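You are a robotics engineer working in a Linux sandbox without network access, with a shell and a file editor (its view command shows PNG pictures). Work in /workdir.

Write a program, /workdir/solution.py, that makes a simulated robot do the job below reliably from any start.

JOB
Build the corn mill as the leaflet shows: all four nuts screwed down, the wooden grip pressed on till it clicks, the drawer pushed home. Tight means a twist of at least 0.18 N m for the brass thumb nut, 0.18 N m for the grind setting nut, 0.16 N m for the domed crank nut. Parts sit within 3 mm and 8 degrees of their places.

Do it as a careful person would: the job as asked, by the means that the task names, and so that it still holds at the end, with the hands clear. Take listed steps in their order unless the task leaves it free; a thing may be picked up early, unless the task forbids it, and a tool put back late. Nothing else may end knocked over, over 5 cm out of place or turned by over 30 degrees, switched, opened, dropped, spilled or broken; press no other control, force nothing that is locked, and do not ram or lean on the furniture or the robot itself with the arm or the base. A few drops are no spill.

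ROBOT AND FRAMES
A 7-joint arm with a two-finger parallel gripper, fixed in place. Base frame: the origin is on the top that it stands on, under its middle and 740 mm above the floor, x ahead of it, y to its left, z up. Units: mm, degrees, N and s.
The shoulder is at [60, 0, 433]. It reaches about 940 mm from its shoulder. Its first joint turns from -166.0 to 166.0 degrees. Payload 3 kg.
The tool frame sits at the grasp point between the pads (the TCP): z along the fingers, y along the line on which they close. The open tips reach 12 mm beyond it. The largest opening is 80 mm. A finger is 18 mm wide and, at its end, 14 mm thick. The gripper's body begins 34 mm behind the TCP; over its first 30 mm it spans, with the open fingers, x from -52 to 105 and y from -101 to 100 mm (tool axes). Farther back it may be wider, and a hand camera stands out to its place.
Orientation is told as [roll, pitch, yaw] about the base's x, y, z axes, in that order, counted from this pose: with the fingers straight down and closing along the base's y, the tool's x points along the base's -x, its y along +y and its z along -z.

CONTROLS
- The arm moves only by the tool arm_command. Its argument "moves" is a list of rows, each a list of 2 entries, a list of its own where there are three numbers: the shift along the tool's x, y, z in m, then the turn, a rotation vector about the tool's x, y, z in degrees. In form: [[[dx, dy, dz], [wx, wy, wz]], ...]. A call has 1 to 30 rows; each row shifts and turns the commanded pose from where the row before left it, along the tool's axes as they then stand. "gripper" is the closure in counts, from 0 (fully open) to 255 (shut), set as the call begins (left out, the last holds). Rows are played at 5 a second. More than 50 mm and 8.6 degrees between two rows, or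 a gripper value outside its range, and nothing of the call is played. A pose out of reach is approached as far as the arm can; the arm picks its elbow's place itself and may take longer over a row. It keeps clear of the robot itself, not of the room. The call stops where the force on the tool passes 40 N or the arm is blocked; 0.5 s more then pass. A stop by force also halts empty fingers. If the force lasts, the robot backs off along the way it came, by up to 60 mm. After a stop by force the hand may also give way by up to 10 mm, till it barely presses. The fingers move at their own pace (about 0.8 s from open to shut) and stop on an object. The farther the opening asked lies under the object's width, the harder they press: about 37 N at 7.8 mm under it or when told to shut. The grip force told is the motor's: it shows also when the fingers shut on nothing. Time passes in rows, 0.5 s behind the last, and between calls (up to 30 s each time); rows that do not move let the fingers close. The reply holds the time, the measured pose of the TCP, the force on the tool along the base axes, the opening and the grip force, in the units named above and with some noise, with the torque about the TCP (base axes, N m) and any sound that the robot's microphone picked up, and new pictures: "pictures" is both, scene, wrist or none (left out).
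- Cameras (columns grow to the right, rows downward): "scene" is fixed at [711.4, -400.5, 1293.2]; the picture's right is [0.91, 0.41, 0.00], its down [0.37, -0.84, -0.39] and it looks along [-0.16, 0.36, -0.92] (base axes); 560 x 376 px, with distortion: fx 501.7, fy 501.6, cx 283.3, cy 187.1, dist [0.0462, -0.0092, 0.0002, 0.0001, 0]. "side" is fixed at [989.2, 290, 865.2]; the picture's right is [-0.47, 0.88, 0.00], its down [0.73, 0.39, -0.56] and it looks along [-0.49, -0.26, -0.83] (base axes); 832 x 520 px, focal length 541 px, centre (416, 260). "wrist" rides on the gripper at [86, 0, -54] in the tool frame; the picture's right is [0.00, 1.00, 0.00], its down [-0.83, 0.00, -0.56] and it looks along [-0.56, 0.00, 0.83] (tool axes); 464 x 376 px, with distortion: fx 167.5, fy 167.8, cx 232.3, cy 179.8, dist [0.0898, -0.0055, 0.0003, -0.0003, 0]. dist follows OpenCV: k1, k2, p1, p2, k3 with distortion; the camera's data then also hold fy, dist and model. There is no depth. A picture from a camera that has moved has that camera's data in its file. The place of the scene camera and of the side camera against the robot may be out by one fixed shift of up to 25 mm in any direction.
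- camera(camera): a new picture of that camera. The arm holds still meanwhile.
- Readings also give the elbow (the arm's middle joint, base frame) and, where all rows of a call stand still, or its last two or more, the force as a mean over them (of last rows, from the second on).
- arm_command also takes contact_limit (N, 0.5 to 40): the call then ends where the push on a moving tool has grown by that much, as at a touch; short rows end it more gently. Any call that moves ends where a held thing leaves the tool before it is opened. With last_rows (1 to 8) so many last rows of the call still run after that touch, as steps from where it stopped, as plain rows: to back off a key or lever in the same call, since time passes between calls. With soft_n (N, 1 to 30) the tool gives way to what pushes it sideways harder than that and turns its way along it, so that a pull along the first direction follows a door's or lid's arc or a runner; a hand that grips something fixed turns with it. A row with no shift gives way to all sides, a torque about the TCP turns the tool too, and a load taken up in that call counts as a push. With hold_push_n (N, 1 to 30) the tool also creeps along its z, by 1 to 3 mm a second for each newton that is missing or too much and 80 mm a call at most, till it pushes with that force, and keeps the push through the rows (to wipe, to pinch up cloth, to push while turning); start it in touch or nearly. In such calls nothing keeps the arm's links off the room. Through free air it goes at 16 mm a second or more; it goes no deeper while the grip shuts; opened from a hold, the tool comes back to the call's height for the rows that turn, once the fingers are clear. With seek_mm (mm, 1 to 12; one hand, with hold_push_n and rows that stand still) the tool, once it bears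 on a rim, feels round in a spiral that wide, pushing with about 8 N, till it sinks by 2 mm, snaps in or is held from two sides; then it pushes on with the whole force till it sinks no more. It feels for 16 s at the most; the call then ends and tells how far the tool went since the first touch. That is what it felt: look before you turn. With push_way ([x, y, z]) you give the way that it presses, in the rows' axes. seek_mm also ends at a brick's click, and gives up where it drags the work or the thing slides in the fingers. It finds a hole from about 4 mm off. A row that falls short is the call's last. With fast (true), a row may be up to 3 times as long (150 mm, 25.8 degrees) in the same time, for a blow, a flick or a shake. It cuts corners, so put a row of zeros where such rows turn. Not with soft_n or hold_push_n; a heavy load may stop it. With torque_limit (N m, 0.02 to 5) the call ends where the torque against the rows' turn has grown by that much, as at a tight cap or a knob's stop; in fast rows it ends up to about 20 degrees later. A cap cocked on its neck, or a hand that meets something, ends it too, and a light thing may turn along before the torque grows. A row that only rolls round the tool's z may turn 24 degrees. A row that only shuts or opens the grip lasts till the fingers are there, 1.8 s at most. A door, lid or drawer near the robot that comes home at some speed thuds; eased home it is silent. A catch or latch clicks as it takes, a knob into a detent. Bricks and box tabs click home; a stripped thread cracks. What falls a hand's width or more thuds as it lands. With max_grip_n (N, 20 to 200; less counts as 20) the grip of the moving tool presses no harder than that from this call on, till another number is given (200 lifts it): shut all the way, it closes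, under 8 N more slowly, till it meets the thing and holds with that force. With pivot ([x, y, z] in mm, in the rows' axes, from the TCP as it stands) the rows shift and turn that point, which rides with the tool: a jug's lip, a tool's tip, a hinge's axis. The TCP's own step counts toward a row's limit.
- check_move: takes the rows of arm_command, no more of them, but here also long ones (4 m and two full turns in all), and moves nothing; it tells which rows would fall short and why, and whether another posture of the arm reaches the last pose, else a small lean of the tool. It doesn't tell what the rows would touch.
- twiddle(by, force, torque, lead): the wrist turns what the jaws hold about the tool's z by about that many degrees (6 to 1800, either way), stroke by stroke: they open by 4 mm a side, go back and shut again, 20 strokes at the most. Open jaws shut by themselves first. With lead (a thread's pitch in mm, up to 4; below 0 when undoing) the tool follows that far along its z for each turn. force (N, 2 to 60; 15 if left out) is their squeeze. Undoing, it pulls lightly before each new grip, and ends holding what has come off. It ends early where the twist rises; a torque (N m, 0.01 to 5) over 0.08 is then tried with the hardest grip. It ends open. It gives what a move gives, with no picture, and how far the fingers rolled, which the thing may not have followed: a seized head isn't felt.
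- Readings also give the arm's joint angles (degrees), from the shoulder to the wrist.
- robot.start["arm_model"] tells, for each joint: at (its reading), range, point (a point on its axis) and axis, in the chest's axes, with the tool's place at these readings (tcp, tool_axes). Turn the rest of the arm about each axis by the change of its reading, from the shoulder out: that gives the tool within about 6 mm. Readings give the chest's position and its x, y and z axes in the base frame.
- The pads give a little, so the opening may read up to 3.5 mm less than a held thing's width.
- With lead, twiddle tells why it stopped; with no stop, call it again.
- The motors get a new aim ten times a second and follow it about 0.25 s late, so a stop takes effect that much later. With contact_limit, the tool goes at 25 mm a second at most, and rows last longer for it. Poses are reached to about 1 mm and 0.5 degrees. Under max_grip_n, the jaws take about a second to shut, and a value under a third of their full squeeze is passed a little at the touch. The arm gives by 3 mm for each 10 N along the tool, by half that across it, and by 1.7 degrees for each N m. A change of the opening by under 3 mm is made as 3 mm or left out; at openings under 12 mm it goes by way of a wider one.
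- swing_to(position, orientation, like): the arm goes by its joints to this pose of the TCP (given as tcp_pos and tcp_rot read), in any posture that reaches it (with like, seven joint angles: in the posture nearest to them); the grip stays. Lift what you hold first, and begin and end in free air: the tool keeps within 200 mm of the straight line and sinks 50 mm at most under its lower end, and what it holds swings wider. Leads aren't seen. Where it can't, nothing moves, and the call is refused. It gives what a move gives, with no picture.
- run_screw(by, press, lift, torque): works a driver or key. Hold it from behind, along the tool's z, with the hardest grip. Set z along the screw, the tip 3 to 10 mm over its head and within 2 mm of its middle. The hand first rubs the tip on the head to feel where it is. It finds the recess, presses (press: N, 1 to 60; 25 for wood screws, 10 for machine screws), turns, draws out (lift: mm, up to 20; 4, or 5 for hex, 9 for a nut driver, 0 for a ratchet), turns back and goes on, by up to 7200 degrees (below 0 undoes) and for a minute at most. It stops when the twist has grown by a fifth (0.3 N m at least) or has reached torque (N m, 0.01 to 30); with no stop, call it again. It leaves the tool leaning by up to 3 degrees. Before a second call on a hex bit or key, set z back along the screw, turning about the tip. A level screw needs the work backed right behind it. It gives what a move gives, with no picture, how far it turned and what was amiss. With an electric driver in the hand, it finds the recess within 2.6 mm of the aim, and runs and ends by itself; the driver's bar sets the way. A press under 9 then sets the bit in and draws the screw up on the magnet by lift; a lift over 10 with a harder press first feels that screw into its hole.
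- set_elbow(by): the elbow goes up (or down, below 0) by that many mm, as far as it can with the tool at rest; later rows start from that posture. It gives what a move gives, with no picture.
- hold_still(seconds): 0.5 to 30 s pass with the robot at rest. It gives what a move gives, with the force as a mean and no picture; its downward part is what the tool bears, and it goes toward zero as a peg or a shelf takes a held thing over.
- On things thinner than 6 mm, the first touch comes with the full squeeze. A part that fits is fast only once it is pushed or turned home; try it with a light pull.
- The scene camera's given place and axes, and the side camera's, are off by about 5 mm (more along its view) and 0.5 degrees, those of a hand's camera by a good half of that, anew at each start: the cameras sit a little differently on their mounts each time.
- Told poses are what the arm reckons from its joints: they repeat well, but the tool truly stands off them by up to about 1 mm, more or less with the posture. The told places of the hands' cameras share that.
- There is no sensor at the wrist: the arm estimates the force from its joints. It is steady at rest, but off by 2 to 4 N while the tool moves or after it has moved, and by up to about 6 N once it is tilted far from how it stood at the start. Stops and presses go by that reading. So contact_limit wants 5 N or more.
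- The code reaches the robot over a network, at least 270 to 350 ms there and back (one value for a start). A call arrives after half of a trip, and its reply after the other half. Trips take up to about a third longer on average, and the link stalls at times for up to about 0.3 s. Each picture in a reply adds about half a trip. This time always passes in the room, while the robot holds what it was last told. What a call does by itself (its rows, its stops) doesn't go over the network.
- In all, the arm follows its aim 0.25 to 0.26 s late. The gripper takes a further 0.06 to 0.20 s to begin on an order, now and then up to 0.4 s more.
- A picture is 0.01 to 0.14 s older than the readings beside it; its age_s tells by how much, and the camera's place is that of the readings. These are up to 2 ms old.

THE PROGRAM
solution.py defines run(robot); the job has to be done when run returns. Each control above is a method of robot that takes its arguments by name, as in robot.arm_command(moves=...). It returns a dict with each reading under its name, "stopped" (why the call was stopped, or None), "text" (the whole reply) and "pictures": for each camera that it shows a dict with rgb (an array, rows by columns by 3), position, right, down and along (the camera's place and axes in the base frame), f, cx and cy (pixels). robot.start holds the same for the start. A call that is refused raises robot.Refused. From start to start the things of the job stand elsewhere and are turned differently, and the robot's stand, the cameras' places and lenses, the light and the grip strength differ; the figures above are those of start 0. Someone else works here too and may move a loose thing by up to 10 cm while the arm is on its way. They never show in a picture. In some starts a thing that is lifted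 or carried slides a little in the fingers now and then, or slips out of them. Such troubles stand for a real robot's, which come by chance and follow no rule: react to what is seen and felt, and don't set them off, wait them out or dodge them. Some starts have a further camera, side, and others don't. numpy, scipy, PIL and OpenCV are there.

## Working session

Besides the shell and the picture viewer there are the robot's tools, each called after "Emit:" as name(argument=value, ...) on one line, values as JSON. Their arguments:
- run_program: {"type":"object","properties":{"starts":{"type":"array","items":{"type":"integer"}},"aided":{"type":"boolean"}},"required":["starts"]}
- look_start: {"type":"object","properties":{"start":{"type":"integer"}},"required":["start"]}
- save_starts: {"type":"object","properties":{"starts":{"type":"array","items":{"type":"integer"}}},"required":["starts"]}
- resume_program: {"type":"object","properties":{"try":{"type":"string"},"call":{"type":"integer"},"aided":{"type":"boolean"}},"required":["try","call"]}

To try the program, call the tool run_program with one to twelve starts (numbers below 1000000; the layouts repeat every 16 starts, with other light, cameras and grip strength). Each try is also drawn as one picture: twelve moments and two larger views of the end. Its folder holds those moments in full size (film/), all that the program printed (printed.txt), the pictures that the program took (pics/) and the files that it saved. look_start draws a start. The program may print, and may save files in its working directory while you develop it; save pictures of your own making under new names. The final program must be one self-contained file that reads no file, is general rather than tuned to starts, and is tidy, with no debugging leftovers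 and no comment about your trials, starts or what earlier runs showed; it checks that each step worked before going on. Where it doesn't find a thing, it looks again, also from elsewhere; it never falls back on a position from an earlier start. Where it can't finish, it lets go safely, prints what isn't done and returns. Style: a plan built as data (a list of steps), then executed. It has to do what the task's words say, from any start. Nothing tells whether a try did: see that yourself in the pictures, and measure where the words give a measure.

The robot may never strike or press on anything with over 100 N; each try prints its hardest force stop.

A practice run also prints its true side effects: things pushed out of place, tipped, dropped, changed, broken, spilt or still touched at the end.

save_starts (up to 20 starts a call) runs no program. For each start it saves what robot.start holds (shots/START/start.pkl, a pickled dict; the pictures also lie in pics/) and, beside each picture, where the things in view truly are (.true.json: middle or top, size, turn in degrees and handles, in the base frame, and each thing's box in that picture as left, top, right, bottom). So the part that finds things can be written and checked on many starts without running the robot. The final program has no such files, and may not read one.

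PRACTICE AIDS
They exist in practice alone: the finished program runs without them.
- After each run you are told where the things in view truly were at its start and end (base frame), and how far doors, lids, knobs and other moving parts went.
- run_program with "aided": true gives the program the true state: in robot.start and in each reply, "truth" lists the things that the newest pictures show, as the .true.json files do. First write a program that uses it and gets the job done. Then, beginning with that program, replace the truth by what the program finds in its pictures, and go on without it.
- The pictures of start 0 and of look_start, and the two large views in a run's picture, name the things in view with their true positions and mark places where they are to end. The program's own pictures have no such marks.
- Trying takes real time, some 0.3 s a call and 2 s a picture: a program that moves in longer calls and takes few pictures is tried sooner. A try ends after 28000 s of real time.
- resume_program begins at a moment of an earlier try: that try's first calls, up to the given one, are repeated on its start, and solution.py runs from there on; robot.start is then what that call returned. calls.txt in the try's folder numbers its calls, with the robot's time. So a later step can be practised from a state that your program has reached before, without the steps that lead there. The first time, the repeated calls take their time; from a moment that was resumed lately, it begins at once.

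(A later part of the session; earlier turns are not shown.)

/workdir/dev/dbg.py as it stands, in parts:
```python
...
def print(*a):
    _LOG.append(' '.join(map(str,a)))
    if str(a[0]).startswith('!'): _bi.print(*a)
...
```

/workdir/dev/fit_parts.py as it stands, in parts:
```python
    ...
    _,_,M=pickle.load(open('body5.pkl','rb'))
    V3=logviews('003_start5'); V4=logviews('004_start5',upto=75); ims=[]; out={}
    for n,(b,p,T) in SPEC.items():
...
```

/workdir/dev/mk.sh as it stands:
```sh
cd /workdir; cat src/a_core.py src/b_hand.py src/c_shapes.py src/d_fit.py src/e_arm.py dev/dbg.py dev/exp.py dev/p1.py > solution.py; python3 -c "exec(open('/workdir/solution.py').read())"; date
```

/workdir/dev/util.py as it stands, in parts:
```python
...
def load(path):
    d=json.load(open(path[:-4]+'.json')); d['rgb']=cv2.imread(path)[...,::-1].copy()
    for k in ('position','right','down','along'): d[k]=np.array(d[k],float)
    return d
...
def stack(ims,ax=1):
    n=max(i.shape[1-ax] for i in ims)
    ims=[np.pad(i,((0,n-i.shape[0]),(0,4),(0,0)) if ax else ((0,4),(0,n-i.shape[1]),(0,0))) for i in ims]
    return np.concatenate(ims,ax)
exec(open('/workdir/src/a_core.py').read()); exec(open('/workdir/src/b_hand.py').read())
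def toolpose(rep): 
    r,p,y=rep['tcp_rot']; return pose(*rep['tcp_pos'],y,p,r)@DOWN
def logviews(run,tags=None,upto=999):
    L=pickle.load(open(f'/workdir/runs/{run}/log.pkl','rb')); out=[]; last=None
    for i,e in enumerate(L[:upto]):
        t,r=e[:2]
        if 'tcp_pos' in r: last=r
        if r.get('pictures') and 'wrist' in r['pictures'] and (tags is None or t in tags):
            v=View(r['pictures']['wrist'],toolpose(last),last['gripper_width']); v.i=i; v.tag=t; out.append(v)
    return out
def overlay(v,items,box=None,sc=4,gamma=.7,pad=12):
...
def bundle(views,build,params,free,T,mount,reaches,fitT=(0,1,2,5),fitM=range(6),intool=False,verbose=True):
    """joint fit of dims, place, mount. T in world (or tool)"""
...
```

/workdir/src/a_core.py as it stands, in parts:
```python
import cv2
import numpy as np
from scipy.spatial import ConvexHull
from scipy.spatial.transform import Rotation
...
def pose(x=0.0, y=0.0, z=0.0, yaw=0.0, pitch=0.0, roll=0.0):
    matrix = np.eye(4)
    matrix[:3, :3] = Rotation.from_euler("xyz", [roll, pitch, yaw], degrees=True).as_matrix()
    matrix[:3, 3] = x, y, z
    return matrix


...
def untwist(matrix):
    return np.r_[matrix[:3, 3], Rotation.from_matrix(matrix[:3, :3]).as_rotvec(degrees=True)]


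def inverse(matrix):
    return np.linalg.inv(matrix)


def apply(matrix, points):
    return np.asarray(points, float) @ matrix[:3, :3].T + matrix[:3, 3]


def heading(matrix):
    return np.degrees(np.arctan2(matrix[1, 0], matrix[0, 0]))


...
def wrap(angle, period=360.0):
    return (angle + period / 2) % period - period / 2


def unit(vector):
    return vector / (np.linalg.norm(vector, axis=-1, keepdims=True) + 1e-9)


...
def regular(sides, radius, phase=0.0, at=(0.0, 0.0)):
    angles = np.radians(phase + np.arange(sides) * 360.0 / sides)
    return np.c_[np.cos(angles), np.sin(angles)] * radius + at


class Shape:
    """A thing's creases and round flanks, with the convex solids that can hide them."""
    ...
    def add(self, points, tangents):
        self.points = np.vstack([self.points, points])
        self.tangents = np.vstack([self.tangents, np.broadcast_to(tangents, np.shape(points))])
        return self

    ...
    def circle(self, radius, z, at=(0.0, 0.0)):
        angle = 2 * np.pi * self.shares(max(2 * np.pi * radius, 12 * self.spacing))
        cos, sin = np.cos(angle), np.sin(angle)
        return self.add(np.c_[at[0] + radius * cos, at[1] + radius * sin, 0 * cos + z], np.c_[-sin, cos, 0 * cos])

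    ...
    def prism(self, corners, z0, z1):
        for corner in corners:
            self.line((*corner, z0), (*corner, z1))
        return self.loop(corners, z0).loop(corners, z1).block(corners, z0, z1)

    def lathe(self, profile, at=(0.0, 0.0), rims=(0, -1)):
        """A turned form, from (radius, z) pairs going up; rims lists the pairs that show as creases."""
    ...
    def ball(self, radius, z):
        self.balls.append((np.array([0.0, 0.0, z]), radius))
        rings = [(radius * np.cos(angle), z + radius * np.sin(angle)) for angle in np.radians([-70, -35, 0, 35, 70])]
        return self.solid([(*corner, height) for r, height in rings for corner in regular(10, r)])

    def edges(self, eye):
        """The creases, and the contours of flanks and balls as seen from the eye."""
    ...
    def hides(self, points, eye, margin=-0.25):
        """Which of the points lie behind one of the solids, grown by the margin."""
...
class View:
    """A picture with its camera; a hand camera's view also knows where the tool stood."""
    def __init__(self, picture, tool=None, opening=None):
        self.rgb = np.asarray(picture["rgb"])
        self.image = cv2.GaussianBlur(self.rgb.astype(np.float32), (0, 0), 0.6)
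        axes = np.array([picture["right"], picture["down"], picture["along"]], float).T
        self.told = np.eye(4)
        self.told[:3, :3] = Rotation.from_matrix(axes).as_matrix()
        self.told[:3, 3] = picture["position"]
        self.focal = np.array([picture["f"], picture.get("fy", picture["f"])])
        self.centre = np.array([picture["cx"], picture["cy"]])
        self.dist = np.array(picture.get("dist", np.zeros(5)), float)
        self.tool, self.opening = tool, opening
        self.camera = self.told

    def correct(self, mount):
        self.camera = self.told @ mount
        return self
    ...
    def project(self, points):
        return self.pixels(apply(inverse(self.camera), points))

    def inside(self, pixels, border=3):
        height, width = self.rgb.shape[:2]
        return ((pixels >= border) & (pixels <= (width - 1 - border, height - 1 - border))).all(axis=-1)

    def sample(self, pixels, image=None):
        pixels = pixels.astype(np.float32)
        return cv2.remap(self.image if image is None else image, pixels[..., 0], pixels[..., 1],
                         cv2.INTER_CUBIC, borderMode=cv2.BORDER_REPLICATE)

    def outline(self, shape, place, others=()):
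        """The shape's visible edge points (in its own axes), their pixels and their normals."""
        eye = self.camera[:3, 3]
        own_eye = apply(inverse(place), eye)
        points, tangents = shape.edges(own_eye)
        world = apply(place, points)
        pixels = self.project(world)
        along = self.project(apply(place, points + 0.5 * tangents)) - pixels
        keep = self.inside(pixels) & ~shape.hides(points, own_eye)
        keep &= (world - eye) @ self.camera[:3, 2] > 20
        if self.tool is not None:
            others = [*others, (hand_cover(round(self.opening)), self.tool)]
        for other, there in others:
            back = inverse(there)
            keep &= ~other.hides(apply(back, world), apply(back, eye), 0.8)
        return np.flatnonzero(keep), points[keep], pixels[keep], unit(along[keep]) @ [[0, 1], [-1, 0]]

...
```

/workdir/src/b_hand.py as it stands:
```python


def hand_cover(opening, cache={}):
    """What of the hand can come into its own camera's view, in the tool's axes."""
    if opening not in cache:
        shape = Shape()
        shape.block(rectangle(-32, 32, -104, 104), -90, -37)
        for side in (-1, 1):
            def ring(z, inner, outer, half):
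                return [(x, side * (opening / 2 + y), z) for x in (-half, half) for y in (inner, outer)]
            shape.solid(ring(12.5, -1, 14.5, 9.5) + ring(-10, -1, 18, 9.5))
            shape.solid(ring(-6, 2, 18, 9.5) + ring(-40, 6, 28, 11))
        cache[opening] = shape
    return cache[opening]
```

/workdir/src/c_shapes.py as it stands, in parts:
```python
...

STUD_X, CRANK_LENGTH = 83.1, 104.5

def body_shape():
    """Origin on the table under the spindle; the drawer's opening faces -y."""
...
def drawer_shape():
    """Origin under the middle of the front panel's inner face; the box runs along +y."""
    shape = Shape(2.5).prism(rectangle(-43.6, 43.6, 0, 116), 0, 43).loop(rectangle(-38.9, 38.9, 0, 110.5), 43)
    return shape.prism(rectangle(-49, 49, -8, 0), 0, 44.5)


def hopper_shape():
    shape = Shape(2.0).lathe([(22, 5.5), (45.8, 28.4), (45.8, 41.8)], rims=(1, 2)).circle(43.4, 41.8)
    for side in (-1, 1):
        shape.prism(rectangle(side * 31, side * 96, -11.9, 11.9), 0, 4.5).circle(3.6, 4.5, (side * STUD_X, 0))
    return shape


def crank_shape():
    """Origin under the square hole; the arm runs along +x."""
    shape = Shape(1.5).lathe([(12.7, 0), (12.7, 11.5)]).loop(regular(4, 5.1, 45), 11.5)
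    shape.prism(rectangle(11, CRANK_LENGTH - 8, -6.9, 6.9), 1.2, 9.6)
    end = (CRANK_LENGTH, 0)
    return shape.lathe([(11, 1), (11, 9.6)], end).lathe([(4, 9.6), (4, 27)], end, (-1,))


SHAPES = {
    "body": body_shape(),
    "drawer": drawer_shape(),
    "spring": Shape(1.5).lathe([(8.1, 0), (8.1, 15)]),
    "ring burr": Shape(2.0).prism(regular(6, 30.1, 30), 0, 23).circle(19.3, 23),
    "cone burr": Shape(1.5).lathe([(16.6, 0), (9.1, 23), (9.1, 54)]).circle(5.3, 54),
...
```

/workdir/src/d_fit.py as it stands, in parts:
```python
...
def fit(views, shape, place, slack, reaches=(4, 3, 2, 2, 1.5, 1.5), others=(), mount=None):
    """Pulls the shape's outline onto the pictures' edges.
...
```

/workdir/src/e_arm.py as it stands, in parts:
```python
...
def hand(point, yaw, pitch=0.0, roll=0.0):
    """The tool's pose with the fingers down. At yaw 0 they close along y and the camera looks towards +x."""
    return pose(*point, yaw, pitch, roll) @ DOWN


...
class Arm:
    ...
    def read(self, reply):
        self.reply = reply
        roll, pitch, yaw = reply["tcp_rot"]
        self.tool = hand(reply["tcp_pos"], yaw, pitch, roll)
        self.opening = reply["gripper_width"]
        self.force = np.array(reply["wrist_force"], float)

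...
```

```bash
cd /workdir
grep -n -B2 -A2 "40 N\|passed" runs/011_start8/log.txt | cut -c1-250 | head -20; grep -c . runs/011_start8/log.txt; grep "contact_limit" runs/011_start8/log.txt | cut -c1-130 | head -8
cat > src/d_find.py <<'E'


# ---------------------------------------------------------------- searching pictures for a shape

def edge_field(views, corner, size, cell, height):
    """The pictures laid onto a level plane: at each cell the edge's doubled angle, as a complex number."""
    x, y = np.meshgrid(corner[0] + cell * np.arange(size[0]), corner[1] + cell * np.arange(size[1]))
    grid = np.dstack([x, y, 0 * x + height])
    field, weights = 0j * x, 0 * x + 0.03
    for view in views:
        local = apply(inverse(view.camera), grid)
        pixels = view.pixels(local)
        fineness = np.minimum(view.focal[0] / np.maximum(local[..., 2], 1), 1.0)
        steepness = np.clip((view.camera[2, 3] - height) / np.linalg.norm(local, axis=2), 0, 1)
        weight = view.inside(pixels) * (local[..., 2] > 40) * view.sample(pixels, view.clear)
        weight = np.maximum(weight, 0) * (fineness * steepness) ** 2
        flat = view.sample(pixels, np.log(view.image + 25))
        slope = cv2.Sobel(flat, -1, 1, 0) + 1j * cv2.Sobel(flat, -1, 0, 1)
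        field += weight * (slope ** 2).sum(axis=2) / ((np.abs(slope) ** 2).sum(axis=2) + (0.3 * cell) ** 2)
        weights += weight
    return field / weights


class Search:
    """Looks for upright things in a square of the table, in all the given views at once."""

    def __init__(self, views, middle, half, cell=2.0):
        self.views, self.cell, self.fields = views, cell, {}
        self.corner = np.array(middle[:2], float) - half
        self.size = (2 * np.broadcast_to(half, 2) / cell).astype(int)

    def field(self, height):
        if height not in self.fields:
            self.fields[height] = np.fft.fft2(edge_field(self.views, self.corner, self.size, self.cell, height))
        return self.fields[height]

    def places(self, shape, floor, period, count):
        """The places where the shape's outline from above matches the edges best."""
        eye = np.array([0.0, 0.0, 2000.0])
        points, tangents = shape.edges(eye)
        keep = (np.abs(tangents[:, 2]) < 0.5) & ~shape.hides(points, eye)
        spots, normals = points[keep, :2] @ (1, 1j), tangents[keep, :2] @ (1j, -1)
        levels = 8 * np.round((points[keep, 2] + floor) / 8)
        step = np.degrees(2.5 * self.cell / np.abs(spots).max())
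        yaws = np.arange(0, period, step) if period else np.zeros(1)
        scores = []
        for yaw in yaws:
            turn, spectrum = np.exp(1j * np.radians(yaw)), 0
            for level in np.unique(levels):
                at = spots[levels == level] * turn / self.cell
                pattern = np.zeros(self.size[::-1], np.complex64)
                np.add.at(pattern, (np.round(at.imag).astype(int), np.round(at.real).astype(int)),
                          (normals[levels == level] * turn) ** 2)
                spectrum = spectrum + self.field(level) * np.conj(np.fft.fft2(pattern))
            scores.append(cv2.GaussianBlur(np.fft.ifft2(spectrum).real.astype(np.float32), (0, 0), 0.7))
        scores, found = np.array(scores) / len(spots), []
        for _ in range(count):
            index, row, column = np.unravel_index(scores.argmax(), scores.shape)
            found.append((pose(*self.corner + self.cell * np.array([column, row]), floor, yaws[index]), scores.max()))
            near = np.abs(wrap(yaws - yaws[index], period or 360)) < 40
            scores[near, max(row - 6, 0):row + 7, max(column - 6, 0):column + 7] = -1
        return found
E
python3 - <<'E'
s=open('/workdir/src/a_core.py').read()
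s=s.replace('''        self.camera = self.told

    def correct''','''        self.camera = self.told
        self.clear = np.ones(self.rgb.shape[:2], np.float32)

    def correct''')
s=s.replace('''    def outline(self, shape''','''    def covers(self, others):
        """The things that may stand in the line of sight: the given ones, and the hand."""
        return list(others) if self.tool is None else [*others, (hand_cover(round(self.opening)), self.tool)]

    def mask(self, others=()):
        """Notes which pixels show neither the hand nor one of the others."""
        height, width = self.rgb.shape[:2]
        pixels = np.dstack(np.meshgrid(np.arange(2.0, width, 4), np.arange(2.0, height, 4)))
        rays = cv2.undistortPoints(((pixels - self.centre) / self.focal).reshape(-1, 1, 2), np.eye(3), self.dist)
        far = apply(self.camera, 2000 * np.c_[rays[:, 0], np.ones(len(rays))])
        hidden = np.zeros(len(far), bool)
        for other, there in self.covers(others):
            hidden |= other.hides(apply(inverse(there), far), apply(inverse(there), self.camera[:3, 3]), 2.0)
        self.clear = cv2.resize(np.float32(~hidden).reshape(pixels.shape[:2]), (width, height))
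        return self

    def outline(self, shape''')
s=s.replace('''        if self.tool is not None:
            others = [*others, (hand_cover(round(self.opening)), self.tool)]
        for other, there in others:
''','''        for other, there in self.covers(others):
''')
open('/workdir/src/a_core.py','w').write(s)
E
cat > dev/off.py <<'E'
import sys,glob,time; sys.path.insert(0,'/workdir/dev')
from util import *
import util
for f in sorted(glob.glob('/workdir/src/[a-e]_*.py')): exec(open(f).read(),util.__dict__)
from util import *
TRUE={'body':('corn mill body',(0,5),0),'drawer':('meal drawer',(0,-44.5),8),'spring':('burr spring',(0,0),8),'ring burr':('ring burr',(0,0),8),'cone burr':('cone burr',(0,0),8),'hopper':('mill hopper',(0,0),14),'thumb nut':('brass thumb nut',(0,0),8),'grind nut':('grind setting nut',(0,0),8),'crank':('mill crank',(-51.3,0),18),'domed nut':('domed crank nut',(0,0),8),'grip':('wooden crank grip',(0,0),8)}
def truths(s):
    T={}
    for f in glob.glob(f'/workdir/shots/{s}/pics/*.true.json'):
        for t in json.load(open(f))['things']: T[(t['name'],tuple(t['centre']))]=t
    return {n:[pose(*t['centre'][:2],t['foot_top_z'][0],t['yaw'])@pose(*off) for t in T.values() if t['name']==nn] for n,(nn,off,z) in TRUE.items()}
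def survey(s):
    L=pickle.load(open(f'/workdir/runs/010_start{s}/log.pkl','rb')); out=[]
    for t,r in L[1:]:
        if 'tcp_pos' in r: last=r
        if r.get('pictures'): v=View(r['pictures']['wrist'],toolpose(last),last['gripper_width']); v.tag=t; out.append(v)
    return out
STARTS=[0,1,2,3,5,7,9,10,11,12,14,15]
E
cat > dev/t1.py <<'E'
from off import *
PER={'drawer':360,'ring burr':60,'hopper':180,'crank':360}
for s in STARTS[:12:2]:
    V=survey(s); T=truths(s); B=T['body'][0]
    B,q,m=fit(V,SHAPES['body'],B,(5,5,0,0,0,3),(8,8,6,6,4,4,3,2,2,1.5,1.5),mount=np.eye(4))
    t=time.time()
    for v in V: v.correct(m).mask([(SHAPES['body'],B)])
    S=Search(V,B[:3,3],448,2.0); o=f'{s} q{q:.2f} '
    for n in TRUE:
        if n=='body': continue
        t1=time.time(); C=S.places(SHAPES[n],TRUE[n][2],PER.get(n,0),12)
        for P in T[n]:
            r=[i for i,(c,sc) in enumerate(C) if np.linalg.norm(c[:2,3]-P[:2,3])<7 and (n not in PER or abs(wrap(heading(c)-heading(P),PER[n]))<10)]
            o+=f"| {n[:5]} {r[0] if r else '-'} {C[r[0]][1] if r else 0:.2f}/{C[5][1]:.2f} {time.time()-t1:.0f}s"
    print(o,f'{time.time()-t:.0f}s',flush=True)
E
cd dev && python3 t1.py
```

```text
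14-#11 arm2  t26 p[578.2,-66.3,163.9] r[-0.1,0.1,-89.0] F[-0.8,0.8,-0.5] M[-0.4,-0.12,0.06] w30.4 g0.1 j7 91
15-#12 arm24 {'contact_limit': 5} t29 p[578.5,-66.0,147.5] r[-0.1,0.0,-89.0] F[0.1,1.8,0.0] M[-0.2,-0.09,0.15] w30.4 g0.1 j7 92
16:     > stopped in row 9: the force on the tool passed its limit at 40 N (the readings are from after the stop); the commanded pose is now the measured one
17-#13 arm2  t30 p[578.7,-72.6,163.6] r[-0.1,0.1,-89.0] F[0.1,0.9,0.1] M[-0.32,-0.11,0.07] w30.4 g0.0 j7 90
18-#14 arm24 {'contact_limit': 5} t36 p[578.6,-72.2,105.9] r[-0.2,0.0,-89.0] F[-0.6,-0.4,0.6] M[-0.04,-0.05,0.15] w30.4 g0.1 j7 92
43
#4 arm24 {'contact_limit': 5} t13 p[578.4,-36.8,106.8] r[0.1,0.2,-89.1] F[-1.2,1.1,0.9] M[-0.39,-0.31,-0.02] w30.4 g0.1 j7 97
#6 arm24 {'contact_limit': 5} t17 p[578.8,-44.7,147.6] r[0.1,0.1,-89.1] F[-0.7,0.1,1.1] M[-0.22,0.01,0.06] w30.4 g0.1 j7 95
#8 arm24 {'contact_limit': 5} t21 p[578.2,-51.7,147.6] r[-0.2,0.0,-89.1] F[-0.7,0.6,0.4] M[-0.46,-0.05,0.06] w30.4 g0.1 j7 94
#10 arm24 {'contact_limit': 5} t25 p[578.4,-60.2,147.5] r[-0.1,0.0,-89.0] F[0.1,-0.3,0.6] M[-0.18,-0.05,0.05] w30.4 g0.0 j7 93
#12 arm24 {'contact_limit': 5} t29 p[578.5,-66.0,147.5] r[-0.1,0.0,-89.0] F[0.1,1.8,0.0] M[-0.2,-0.09,0.15] w30.4 g0.1 j7 92
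#14 arm24 {'contact_limit': 5} t36 p[578.6,-72.2,105.9] r[-0.2,0.0,-89.0] F[-0.6,-0.4,0.6] M[-0.04,-0.05,0.15] w30.4 g0.1 j7 92
#16 arm24 {'contact_limit': 5} t39 p[578.6,-78.1,157.6] r[-0.1,0.0,-89.0] F[-0.7,0.9,1.5] M[-0.22,-0.19,0.2] w30.4 g0.1 j7 89
#18 arm24 {'contact_limit': 5} t44 p[563.9,-51.4,147.5] r[-0.1,0.0,-89.0] F[-2.1,1.3,2.7] M[-0.14,-0.37,0.03] w30.4 g0.1 j7 92
0 q0.69 | drawe 1 0.41/0.29 3s| sprin 1 0.39/0.27 0s| ring  0 0.48/0.24 0s| cone  0 0.59/0.20 0s| hoppe 0 0.61/0.30 1s| thumb 1 0.43/0.31 0s| thumb 0 0.48/0.31 0s| grind 0 0.54/0.22 0s| crank 0 0.40/0.31 3s| domed 7 0.32/0.39 0s| grip - 0.00/0.40 0s 8s
2 q0.67 | drawe 1 0.40/0.28 3s| sprin 4 0.31/0.27 0s| ring  0 0.51/0.25 0s| cone  0 0.56/0.23 0s| hoppe 0 0.57/0.29 1s| thumb 1 0.44/0.32 0s| thumb 0 0.44/0.32 0s| grind 0 0.58/0.23 0s| crank 0 0.36/0.29 2s| domed 4 0.36/0.35 0s| grip - 0.00/0.37 0s 8s
5 q0.67 | drawe 1 0.40/0.31 3s| sprin 2 0.33/0.32 0s| ring  0 0.50/0.24 0s| cone  0 0.57/0.23 0s| hoppe 0 0.59/0.30 1s| thumb 0 0.48/0.30 0s| thumb 1 0.42/0.30 0s| grind 0 0.59/0.22 0s| crank 0 0.43/0.34 2s| domed - 0.00/0.40 0s| grip - 0.00/0.36 0s 7s
9 q0.69 | drawe 1 0.41/0.31 3s| sprin 0 0.42/0.30 0s| ring  0 0.49/0.25 0s| cone  0 0.60/0.22 0s| hoppe 0 0.59/0.29 1s| thumb 0 0.49/0.33 0s| thumb 1 0.42/0.33 0s| grind 0 0.54/0.23 0s| crank 0 0.41/0.30 2s| domed - 0.00/0.36 0s| grip - 0.00/0.37 0s 7s
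11 q0.67 | drawe 1 0.40/0.30 3s| sprin 0 0.42/0.27 0s| ring  0 0.48/0.26 0s| cone  0 0.59/0.20 0s| hoppe 0 0.61/0.30 1s| thumb 0 0.45/0.26 0s| thumb 1 0.42/0.26 0s| grind 0 0.53/0.24 0s| crank 0 0.41/0.33 2s| domed 7 0.30/0.34 0s| grip - 0.00/0.37 0s 7s
14 q0.58 | drawe 1 0.38/0.28 3s| sprin 2 0.35/0.28 0s| ring  0 0.49/0.24 0s| cone  0 0.57/0.22 0s| hoppe 0 0.58/0.30 1s| thumb 0 0.46/0.25 0s| thumb 1 0.41/0.25 0s| grind 0 0.56/0.22 0s| crank 0 0.41/0.30 2s| domed - 0.00/0.33 0s| grip 10 0.29/0.40 0s 7s
```

```bash
cd /workdir/dev && cat > t2.py <<'E'
from off import *
def ring(r,z,at=(0,0)): return [(*c,z) for c in regular(8,r,10,at)]
PRO={'body':[(x,y,80) for x in(-60,-45,45,60) for y in (-50,-25,25,50)],'drawer':[(x,y,30) for x in (-30,0,30) for y in (15,45,75,100)],'spring':ring(5,8),'ring burr':ring(23,20),'cone burr':ring(7,12)+ring(6,35),'hopper':ring(36,28)+[(x,0,4) for x in(-70,-60,60,70)],'thumb nut':ring(8,12),'grind nut':ring(13,12),'crank':[(x,0,7) for x in range(15,100,10)],'domed nut':ring(6,12),'grip':ring(7,24)}
R={n:[] for n in PRO}; cal={}
for s in STARTS:
    V=survey(s); T=truths(s); B=T['body'][0]
    B,q,m=fit(V,SHAPES['body'],B,(5,5,0,0,0,3),(8,8,6,6,4,4,3,2,2,1.5,1.5),mount=np.eye(4)); cal[s]=(B,m)
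    for v in V: v.correct(m).mask([(SHAPES['body'],B)])
    for n in PRO:
        for P in T[n]:
            F=[]
            for v in V:
                px=v.project(apply(P,PRO[n]))[None]; ok=v.inside(px[0])&((v.sample(px,v.clear)[0]>.9)|(n=='body'))
                if ok.mean()<.8 or np.linalg.norm(v.camera[:3,3]-P[:3,3])>480: continue
                c=np.log(np.median(v.sample(px)[0][ok],axis=0)+10); 
                lum=v.image.min(axis=2); W=np.log(v.image[lum>=np.percentile(lum,85)].mean(0)+10); c=c-W
                F.append([c[0]-c[1],c[2]-c[1],c[1]])
            Vs=sorted(V,key=lambda v:np.linalg.norm(v.camera[:3,3]-P[:3,3]))
            _,q,_=fit(V,SHAPES[n],P,(5,5,0,0,0,3),(3,2,1.5),others=[(SHAPES['body'],B)] if n!='body' else [])
            R[n].append([*np.median(F,axis=0),q,len(F)])
pickle.dump(cal,open('cal010.pkl','wb'))
for n in R: r=np.array(R[n]); print(n,r.mean(0).round(2),r.std(0).round(2),r.min(0).round(2),r.max(0).round(2))
for s in cal: print(s,untwist(cal[s][1]).round(2),(cal[s][0][:2,3]-truths(s)['body'][0][:2,3]).round(1))
E
python3 t2.py
```

```text
body [-0.1  -0.02 -1.03  0.65  5.  ] [0.01 0.01 0.05 0.05 0.  ] [-0.12 -0.03 -1.16  0.56  5.  ] [-0.08 -0.01 -0.95  0.73  5.  ]
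drawer [ 0.26 -0.37 -0.9   0.75  1.  ] [0.01 0.02 0.04 0.05 0.  ] [ 0.24 -0.4  -0.99  0.64  1.  ] [ 0.28 -0.34 -0.83  0.83  1.  ]
spring [ 0.01  0.   -0.63  0.72  3.42] [0.02 0.02 0.08 0.09 0.49] [-0.02 -0.03 -0.8   0.58  3.  ] [ 0.04  0.04 -0.5   0.87  4.  ]
ring burr [-0.    0.01 -0.82  0.7   2.75] [0.01 0.01 0.05 0.05 0.92] [-0.01  0.01 -0.87  0.6   2.  ] [ 0.01  0.03 -0.69  0.76  4.  ]
cone burr [ 0.03 -0.01 -0.81  0.85  3.5 ] [0.01 0.01 0.05 0.04 0.5 ] [ 0.01 -0.03 -0.89  0.78  3.  ] [ 0.07  0.01 -0.74  0.91  4.  ]
hopper [ 1.09 -0.09 -1.48  0.75  2.75] [0.03 0.01 0.04 0.03 0.6 ] [ 1.02 -0.1  -1.57  0.69  2.  ] [ 1.13 -0.07 -1.43  0.8   4.  ]
thumb nut [ 0.21 -0.78 -0.72  0.7   2.12] [0.06 0.15 0.55 0.04 0.6 ] [ 0.08 -0.99 -2.02  0.63  1.  ] [ 0.33 -0.44 -0.07  0.78  4.  ]
grind nut [ 0.02  0.04 -1.36  0.63  4.  ] [0.02 0.01 0.09 0.04 0.  ] [-0.01  0.01 -1.51  0.56  4.  ] [ 0.05  0.06 -1.15  0.71  4.  ]
crank [-0.05 -0.   -0.78  0.79  1.5 ] [0.02 0.02 0.15 0.06 0.65] [-0.1  -0.04 -1.14  0.65  1.  ] [-0.03  0.05 -0.54  0.85  3.  ]
domed nut [ 0.03 -0.02 -0.55  0.6   4.75] [0.01 0.01 0.09 0.05 0.43] [ 0.01 -0.04 -0.65  0.52  4.  ] [ 0.05 -0.   -0.4   0.7   5.  ]
grip [ 0.24 -0.37 -0.5   0.78  2.  ] [0.01 0.04 0.13 0.05 0.41] [ 0.21 -0.46 -0.63  0.7   1.  ] [ 0.26 -0.33 -0.13  0.86  3.  ]
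0 [-1.74 -0.89  2.38 -0.    0.04 -0.22] [-0.2  0.4]
1 [-0.25 -2.83  2.3  -0.47 -0.   -0.04] [0.1 0.5]
2 [ 0.26  1.79 -3.94 -0.34  0.08 -0.09] [-0.5  0.5]
3 [ 0.39 -1.75 -6.82 -0.22  0.15 -0.15] [ 0.  -0.5]
5 [ 1.94 -0.48  0.92 -0.25  0.38 -0.28] [ 0.4 -0.1]
7 [-0.75  1.38 -1.37 -0.39  0.24 -0.04] [-0.3  0.4]
9 [ 1.99 -0.44 -4.93  0.03  0.32  0.29] [ 0.6 -0.7]
10 [ 1.08 -1.5  -1.14 -0.3   0.06 -0.03] [0.  0.5]
11 [ 1.89 -1.57 -1.08 -0.28  0.52 -0.05] [-0.1 -0.4]
12 [-2.   -0.91  2.43 -0.19  0.13 -0.29] [ 0.3 -0.2]
14 [ 1.39 -1.01  2.01 -0.61 -0.1  -0.07] [-0.5 -0.1]
15 [ 0.15 -1.6  -0.47 -0.43  0.18  0.13] [-0.3  0.2]
```

```bash
cd /workdir && python3 - <<'E'
s=open('src/a_core.py').read()
s=s.replace('''        self.clear = np.ones(self.rgb.shape[:2], np.float32)
''','''        self.clear = np.ones(self.rgb.shape[:2], np.float32)
        darkest = self.image.min(axis=2)
        white = self.image[darkest >= np.percentile(darkest, 85)].mean(axis=0)
        self.tint = np.float32(np.log((self.image + 10) / (white + 10)) @ [[1, 0, 0], [-1, -1, 1], [0, 1, 0]])
''')
open('src/a_core.py','w').write(s)
s=open('src/c_shapes.py').read()
i=s.index('SHAPES = {')
s=s[:i]+'''def spots(radius, z):
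    return [(*corner, z) for corner in regular(8, radius, 10)]


@dataclass(frozen=True, eq=False)
class Kind:
    """What a part looks like. The tint is log red/green, log blue/green and log green/white, at the probes."""
    name: str
    shape: Shape
    probes: list
    tint: tuple
    tint_spread: tuple = (0.06, 0.07, 0.3)
    period: float = 0.0  # the turn after which it looks the same; 0 for a round part
    rests: tuple = (BOARD, 0.0)  # the heights at which it may stand


BODY = Kind("body", body_shape(), [(x, y, 80) for x in (-60, -45, 45, 60) for y in (-50, -25, 25, 50)],
            (-0.1, -0.02, -1.05), (0.07, 0.07, 0.45), 360, (0.0,))
DRAWER = Kind("drawer", drawer_shape(), [(x, y, 30) for x in (-30, 0, 30) for y in (15, 45, 75, 100)],
              (0.26, -0.37, -0.9), (0.08, 0.12, 0.35), 360)
SPRING = Kind("spring", Shape(1.5).lathe([(8.1, 0), (8.1, 15)]), spots(5, 8), (0.01, 0, -0.65))
RING = Kind("ring burr", Shape(2.0).prism(regular(6, 30.1, 30), 0, 23).circle(19.3, 23), spots(23, 20),
            (0, 0.01, -0.8), period=60)
CONE = Kind("cone burr", Shape(1.5).lathe([(16.6, 0), (9.1, 23), (9.1, 54)]).circle(5.3, 54),
            spots(7, 12) + spots(6, 35), (0.03, -0.01, -0.8))
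HOPPER = Kind("hopper", hopper_shape(), spots(36, 28) + [(x, 0, 4) for x in (-70, -60, 60, 70)],
              (1.05, -0.09, -1.45), (0.3, 0.15, 0.5), 180, (14.0, BOARD, 0.0))
THUMB_NUT = Kind("thumb nut", Shape(1.5).lathe([(12.1, 0), (12.1, 16.2)]).circle(3.1, 16.2), spots(8, 12),
                 (0.21, -0.8, -0.8), (0.12, 0.25, 0.9))
GRIND_NUT = Kind("grind nut", Shape(1.5).lathe([(20.2, 0), (20.2, 15.2)]).circle(5, 15.2), spots(13, 12),
                 (0.02, 0.04, -1.4), (0.07, 0.08, 0.4))
CRANK = Kind("crank", crank_shape(), [(x, 0, 7) for x in range(15, 100, 10)],
             (-0.05, 0, -0.9), (0.07, 0.07, 0.4), 360, (18.0, BOARD, 0.0))
DOMED_NUT = Kind("domed nut", Shape(1.5).lathe([(11.9, 0), (11.7, 11)], rims=(0,)).ball(11.4, 11.2), spots(6, 12),
                 (0.03, -0.02, -0.55))
GRIP = Kind("wooden grip", Shape(1.5).lathe([(8.7, 0), (8.5, 8), (13.2, 19)], rims=(0,)).ball(14.2, 24.5),
            spots(7, 24), (0.24, -0.37, -0.5), (0.06, 0.11, 0.35))
'''
s=s.replace("STUD_X, CRANK_LENGTH = 83.1, 104.5","BOARD, STUD_X, CRANK_LENGTH = 8.0, 83.1, 104.5")
open('src/c_shapes.py','w').write(s)
s=open('src/a_core.py').read()
s=s.replace("import cv2\n","from dataclasses import dataclass\n\nimport cv2\n",1).replace("from scipy.spatial import ConvexHull","from scipy import fft\nfrom scipy.spatial import ConvexHull")
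open('src/a_core.py','w').write(s)
E
mv src/d_find.py src/d_gfind.py
cat > src/d_gfind.py <<'E'


# ---------------------------------------------------------------- searching pictures for a part

def likeness(kind, tint):
    return 1 / (1 + (((tint - kind.tint) / kind.tint_spread) ** 2).sum(axis=-1) / 6) ** 2


def colour_match(views, kind, place):
    tints = []
    for view in views:
        pixels = view.project(apply(place, kind.probes))[None]
        seen = view.inside(pixels) & (view.sample(pixels, view.clear) > 0.9)
        if seen.mean() > 0.5:
            tints.append(np.median(view.sample(pixels, view.tint)[seen], axis=0))
    return float(likeness(kind, np.median(tints, axis=0))) if tints else 0.0


def upright_slack(kind, shift):
    return shift, shift, 0, 0, 0, 4 if kind.period else 0


class Search:
    """Looks for upright parts in a square of the table, in all the given views at once."""

    def __init__(self, views, middle, half, cell=2.0, others=()):
        self.views, self.cell, self.others, self.layers = [view.mask(others) for view in views], cell, others, {}
        self.steps = cell * np.arange(fft.next_fast_len(int(2 * half / cell)))
        self.corner = np.array(middle[:2], float) - self.steps[-1] / 2

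    def layer(self, height):
        """The views laid onto a level plane: the edges' doubled angles (as a spectrum), and the tints."""
        if height not in self.layers:
            x, y = np.meshgrid(self.corner[0] + self.steps, self.corner[1] + self.steps)
            grid = np.dstack([x, y, 0 * x + height])
            edges, tints, weights = 0j * x, 0 * grid, 0 * x + 1e-9
            for view in self.views:
                local = apply(inverse(view.camera), grid)
                pixels = view.pixels(local)
                fineness = np.minimum(view.focal[0] / np.maximum(local[..., 2], 1), 1.0)
                steepness = np.clip((view.camera[2, 3] - height) / np.linalg.norm(local, axis=2), 0, 1)
                seen = view.inside(pixels) & (local[..., 2] > 30) & (view.sample(pixels, view.clear) > 0.9)
                weight = seen * (fineness * steepness) ** 2
                flat = view.sample(pixels, np.log(view.image + 25))
                slope = cv2.Sobel(flat, -1, 1, 0) + 1j * cv2.Sobel(flat, -1, 0, 1)
                edges += weight * (slope ** 2).sum(axis=2) / ((np.abs(slope) ** 2).sum(axis=2) + 0.36)
                tints += weight[..., None] * view.sample(pixels, view.tint)
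                weights += weight
            self.layers[height] = fft.fft2(np.complex64(edges / (weights + 0.03))), tints / weights[..., None]
        return self.layers[height]

    def pattern(self, places, values):
        image = np.zeros((len(self.steps),) * 2, np.complex64)
        cells = places / self.cell
        np.add.at(image, (np.round(cells.imag).astype(int), np.round(cells.real).astype(int)), values)
        return np.conj(fft.fft2(image))

    def guesses(self, kind, floor, count):
        """The places where the part's outline from above and its colour match best."""
        eye = np.array([0.0, 0.0, 2000.0])
        points, tangents = kind.shape.edges(eye)
        keep = (np.abs(tangents[:, 2]) < 0.5) & ~kind.shape.hides(points, eye)
        places, normals = points[keep, :2] @ (1, 1j), tangents[keep, :2] @ (1j, -1)
        levels = 8 * np.round((points[keep, 2] + floor) / 8)
        probes = np.array(kind.probes, float)
        colours = fft.fft2(np.float32(likeness(kind, self.layer(8 * np.round((probes[:, 2].mean() + floor) / 8))[1])))
        yaws = np.arange(0, kind.period or 1, np.degrees(2.5 * self.cell / np.abs(places).max()))
        scores = []
        for turn in np.exp(1j * np.radians(yaws)):
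            spectrum = colours * self.pattern(probes[:, :2] @ (1, 1j) * turn, 0.4 / len(probes))
            for level in np.unique(levels):
                mine = levels == level
                spectrum += self.layer(level)[0] * self.pattern(places[mine] * turn,
                                                                (normals[mine] * turn) ** 2 / len(places))
            scores.append(cv2.GaussianBlur(fft.ifft2(spectrum).real, (0, 0), 0.7))
        scores, apart = np.array(scores), int(12 / self.cell)
        for _ in range(count):
            index, row, column = np.unravel_index(scores.argmax(), scores.shape)
            yield pose(*self.corner + self.steps[[column, row]], floor, yaws[index])
            alike = np.abs(wrap(yaws - yaws[index], kind.period or 360)) < 40
            scores[alike, max(row - apart, 0):row + apart + 1, max(column - apart, 0):column + apart + 1] = -1

    def find(self, kind, floor=None, count=12):
        """(merit, place) pairs, the best first."""
        found = []
        for place in self.guesses(kind, kind.rests[0] if floor is None else floor, count):
            seeing = [view for view in self.views if colour_match([view], kind, place) > 0]
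            views = sorted(seeing, key=lambda view: np.linalg.norm(view.camera[:3, 3] - place[:3, 3]))[:4]
            if views:
                scale = max(1.0, views[0].focal[0] / np.linalg.norm(views[0].camera[:3, 3] - place[:3, 3]))
                place, support, _ = fit(views, kind.shape, place, upright_slack(kind, 6),
                                        np.array([4, 3, 2, 1.5]) * scale, self.others)
                found.append((support * (0.3 + 0.7 * colour_match(views, kind, place)), place))
        return sorted(found, key=lambda pair: -pair[0])
E
cd dev && sed -i "s/^STARTS=/KINDS={'body':BODY,'drawer':DRAWER,'spring':SPRING,'ring burr':RING,'cone burr':CONE,'hopper':HOPPER,'thumb nut':THUMB_NUT,'grind nut':GRIND_NUT,'crank':CRANK,'domed nut':DOMED_NUT,'grip':GRIP}\nSTARTS=/" off.py && cat > t1.py <<'E'
from off import *
cal=pickle.load(open('cal010.pkl','rb'))
for s in STARTS[int(sys.argv[1])::2]:
    V=survey(s); T=truths(s); B,m=cal[s]
    t=time.time()
    for v in V: v.correct(m)
    S=Search(V,B[:3,3],448,2.0,[(BODY.shape,B)]); o=f'{s:2d} '
    for n,k in KINDS.items():
        if n=='body': continue
        C=S.find(k,count=4 if k.period else 12)
        good=lambda c,P: np.linalg.norm(c[:2,3]-P[:2,3])<6 and (not k.period or abs(wrap(heading(c)-heading(P),k.period))<6)
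        bad=max([q for q,c in C if not any(good(c,P) for P in T[n])]+[0])
        o+=f"|{n[:4]} "+','.join(f"{max([q for q,c in C if good(c,P)]+[0])*100:.0f}" for P in T[n])+f"/{bad*100:.0f} "
    print(o,f'{time.time()-t:.0f}s',flush=True)
E
export OMP_NUM_THREADS=1 OPENBLAS_NUM_THREADS=1; python3 t1.py 0 & python3 t1.py 1; wait
```

```text
 0 |draw 82/65 |spri 69/60 |ring 69/29 |cone 86/35 |hopp 77/59 |thum 70,63/27 |grin 63/58 |cran 84/62 |dome 43/49 |grip 84/33  7s
 1 |draw 72/65 |spri 68/54 |ring 64/31 |cone 72/28 |hopp 70/55 |thum 43,72/24 |grin 57/50 |cran 76/61 |dome 35/47 |grip 70/31  8s
 2 |draw 77/67 |spri 69/52 |ring 73/33 |cone 88/42 |hopp 73/54 |thum 64,45/53 |grin 69/52 |cran 77/58 |dome 60/38 |grip 78/40  6s
 3 |draw 71/58 |spri 82/50 |ring 65/30 |cone 85/34 |hopp 67/48 |thum 62,57/42 |grin 58/51 |cran 72/57 |dome 54/60 |grip 71/29  7s
 5 |draw 79/66 |spri 63/48 |ring 72/33 |cone 82/38 |hopp 76/57 |thum 67,65/29 |grin 59/57 |cran 73/58 |dome 37/45 |grip 79/44  6s
 7 |draw 74/61 |spri 65/49 |ring 65/34 |cone 80/37 |hopp 70/51 |thum 42,72/27 |grin 61/32 |cran 75/61 |dome 60/54 |grip 77/39  7s
 9 |draw 82/67 |spri 74/62 |ring 71/29 |cone 84/39 |hopp 75/59 |thum 74,72/30 |grin 62/58 |cran 81/64 |dome 62/43 |grip 82/34  6s
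10 |draw 81/67 |spri 75/55 |ring 77/44 |cone 89/49 |hopp 79/60 |thum 65,58/39 |grin 69/52 |cran 81/64 |dome 0/49 |grip 79/36  7s
11 |draw 74/62 |spri 67/50 |ring 66/32 |cone 88/29 |hopp 73/52 |thum 69,68/28 |grin 60/30 |cran 77/63 |dome 0/42 |grip 81/38  7s
12 |draw 81/64 |spri 72/60 |ring 74/28 |cone 91/45 |hopp 76/60 |thum 62,65/27 |grin 63/60 |cran 84/61 |dome 41/54 |grip 83/38  6s
14 |draw 69/58 |spri 55/44 |ring 69/29 |cone 80/36 |hopp 69/47 |thum 66,64/42 |grin 59/58 |cran 77/63 |dome 38/46 |grip 69/34  6s
15 |draw 63/53 |spri 80/57 |ring 58/28 |cone 74/29 |hopp 65/45 |thum 61,62/29 |grin 53/58 |cran 57/47 |dome 53/42 |grip 0/31  7s
```

```bash
cd /workdir/dev && cat > t1.py <<'E'
from off import *
cal=pickle.load(open('cal010.pkl','rb'))
for s in STARTS[int(sys.argv[1])::2]:
    V=survey(s); T=truths(s); B,m=cal[s]
    for v in V: v.correct(m)
    S=Search(V,B[:3,3],448,2.0,[(BODY.shape,B)]); o=f'{s:2d} '
    for n in ('spring','grind nut','domed nut','grip','thumb nut'):
        k=KINDS[n]; C=S.find(k,count=12)
        good=lambda c,P: np.linalg.norm(c[:2,3]-P[:2,3])<6
        o+=f"|{n[:4]} "
        for q,c in [(q,c) for q,c in C if not any(good(c,P) for P in T[n])][:2]:
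            d,nn=min((np.linalg.norm(c[:2,3]-P[:2,3]),nn) for nn in T for P in T[nn])
            o+=f"{q*100:.0f}:"+(f"{nn[:3]}{d:.0f} " if d<70 else str((inverse(B)@c)[:2,3].astype(int).tolist()).replace(' ','')+' ')
    print(o,flush=True)
E
export OMP_NUM_THREADS=1 OPENBLAS_NUM_THREADS=1; python3 t1.py 0 & python3 t1.py 1; wait
```

```text
 1 |spri 54:dom5 39:spr14 |grin 50:[193,322] 34:[185,313] |dome 47:[447,-46] 35:rin17 |grip 31:dra37 31:[-357,108] |thum 24:gri5 22:cra3 
 0 |spri 60:dom3 46:rin21 |grin 58:[3,418] 37:[-1,439] |dome 49:[303,-238] 38:spr3 |grip 33:dra38 31:[-228,197] |thum 27:gri6 27:thu14 
 3 |spri 50:dom3 44:[-45,420] |grin 51:[-528,23] 46:[-540,13] |dome 60:[474,3] 49:[452,3] |grip 29:[-315,-91] 28:dra40 |thum 42:[-580,16] 25:gri3 
 2 |spri 52:dom3 51:rin21 |grin 52:[43,496] 48:[-477,85] |dome 38:[-26,323] 31:cra7 |grip 40:[222,133] 39:[228,142] |thum 53:[-563,84] 44:[-541,83] 
 7 |spri 49:dom4 41:rin8 |grin 32:gri10 27:rin15 |dome 54:cra5 45:[-63,357] |grip 39:[184,130] 36:dra38 |thum 27:gri5 26:cra3 
 5 |spri 48:rin21 46:rin21 |grin 57:[57,395] 56:[62,396] |dome 45:rin17 43:rin17 |grip 44:[-392,-47] 41:[-400,10] |thum 29:gri3 26:[-376,-79] 
10 |spri 55:dom5 47:[370,-81] |grin 52:[-505,-65] 33:rin13 |dome 49:dom9 48:[476,171] |grip 36:dra37 35:[-264,-144] |thum 39:[-550,-79] 27:[-269,-139] 
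 9 |spri 62:dom5 39:rin23 |grin 58:[98,421] 57:[94,422] |dome 43:cra9 40:[-72,348] |grip 34:dra37 29:[-321,2] |thum 30:gri3 27:cra2 
12 |spri 60:dom4 49:rin21 |grin 60:[22,434] 57:[18,442] |dome 54:[573,-116] 40:spr5 |grip 38:dra37 38:gri12 |thum 27:gri4 23:gri23 
11 |spri 50:dom3 47:rin22 |grin 30:cra8 28:gri10 |dome 42:[-90,399] 39:dom6 |grip 38:[-352,-66] 36:dra39 |thum 28:thu11 26:gri9 
15 |spri 57:[287,405] 41:dom4 |grin 58:[72,378] 39:[256,406] |dome 42:spr5 37:[-98,286] |grip 31:[253,90] 29:[-372,50] |thum 29:gri6 21:cra3 
14 |spri 44:dom4 39:thu60 |grin 58:[0,414] 56:[0,410] |dome 46:[-12,361] 40:rin17 |grip 34:[260,248] 33:dra40 |thum 42:thu6 27:thu12 
```

```bash
cd /workdir/dev && cat > t3.py <<'E'
from off import *
cal=pickle.load(open('cal010.pkl','rb'))
def build(p):
    sh=Shape(6.0); P=lambda x,f:(x,p['y0']+(p['y1']-p['y0'])*f,p['z0']+(265-p['z0'])*f)
    w=p['w']
    for f in (0,p['f1'],p['f2'],1): sh.add(np.array([P(x,f) for x in np.linspace(-w+10,w-10,50)]),(1,0,0))
    for x in (-w,w): sh.add(np.array([P(x,f) for f in np.linspace(0.02,.98,50)]),unit(np.subtract(P(x,1),P(x,0))))
    return sh
ims=[]
for s,L in ((3,(103,-660,135)),(9,(556,-363,174))):
    V=survey(s); B,m=cal[s]; T=pose(L[0],L[1],0,L[2])
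    p=dict(y0=-96,y1=90,z0=2,w=210,f1=.325,f2=.615)
    p,T2,_=bundle(V,build,p,['y0','y1','w'],T,m,(8,8,6,4,4,3,2,2),fitT=(0,5),fitM=())
    p,T2,_=bundle(V,build,p,['y0','y1','w','z0'],T2,m,(3,2,2),fitT=(0,5),fitM=())
    ims.append(stack([overlay(V[i],[(build(p),T2)],[0,0,464,376],1)[::-1,::-1] for i in (0,2,3,5)]))
V=[v for v in logviews('003_start5')]; print([(v.i,v.tag) for v in V])
cv2.imwrite('t.png',stack(ims,0))
E
python3 t3.py
```

```text
n 723 rms 0.266 inl 0.4 T [ 104.76 -661.76    0.  ] 134.74 lean 0.0 mount [ 0.39 -1.75 -6.82 -0.22  0.15 -0.15]
y0=-94.64(0.06) y1=80.87(0.31) w=215.04(0.13)
n 725 rms 0.24 inl 0.46 T [ 104.19 -661.19    0.  ] 134.93 lean 0.0 mount [ 0.39 -1.75 -6.82 -0.22  0.15 -0.15]
y0=-96.01(0.06) y1=77.38(0.31) w=212.79(0.15) z0=5.43(0.18)
n 585 rms 0.367 inl 0.47 T [ 558.46 -363.27    0.  ] 173.44 lean 0.0 mount [ 1.99 -0.44 -4.93  0.03  0.32  0.29]
y0=-94.11(0.06) y1=69.23(0.32) w=214.60(0.13)
n 592 rms 0.33 inl 0.58 T [ 557.73 -363.19    0.  ] 173.64 lean 0.0 mount [ 1.99 -0.44 -4.93  0.03  0.32  0.29]
y0=-95.11(0.10) y1=62.78(0.31) w=212.17(0.18) z0=4.52(0.20)
[(2, 'look'), (4, 'look'), (6, 'look'), (8, 'look'), (10, 'look'), (12, 'look'), (14, 'look'), (16, 'look'), (18, 'look'), (20, 'look'), (22, 'look'), (24, 'look'), (26, 'look'), (30, 'look'), (33, 'look'), (37, 'look'), (41, 'look'), (45, 'look'), (49, 'look'), (53, 'look'), (57, 'look'), (61, 'look'), (65, 'look'), (71, 'look'), (75, 'look'), (79, 'look'), (83, 'look')]
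```

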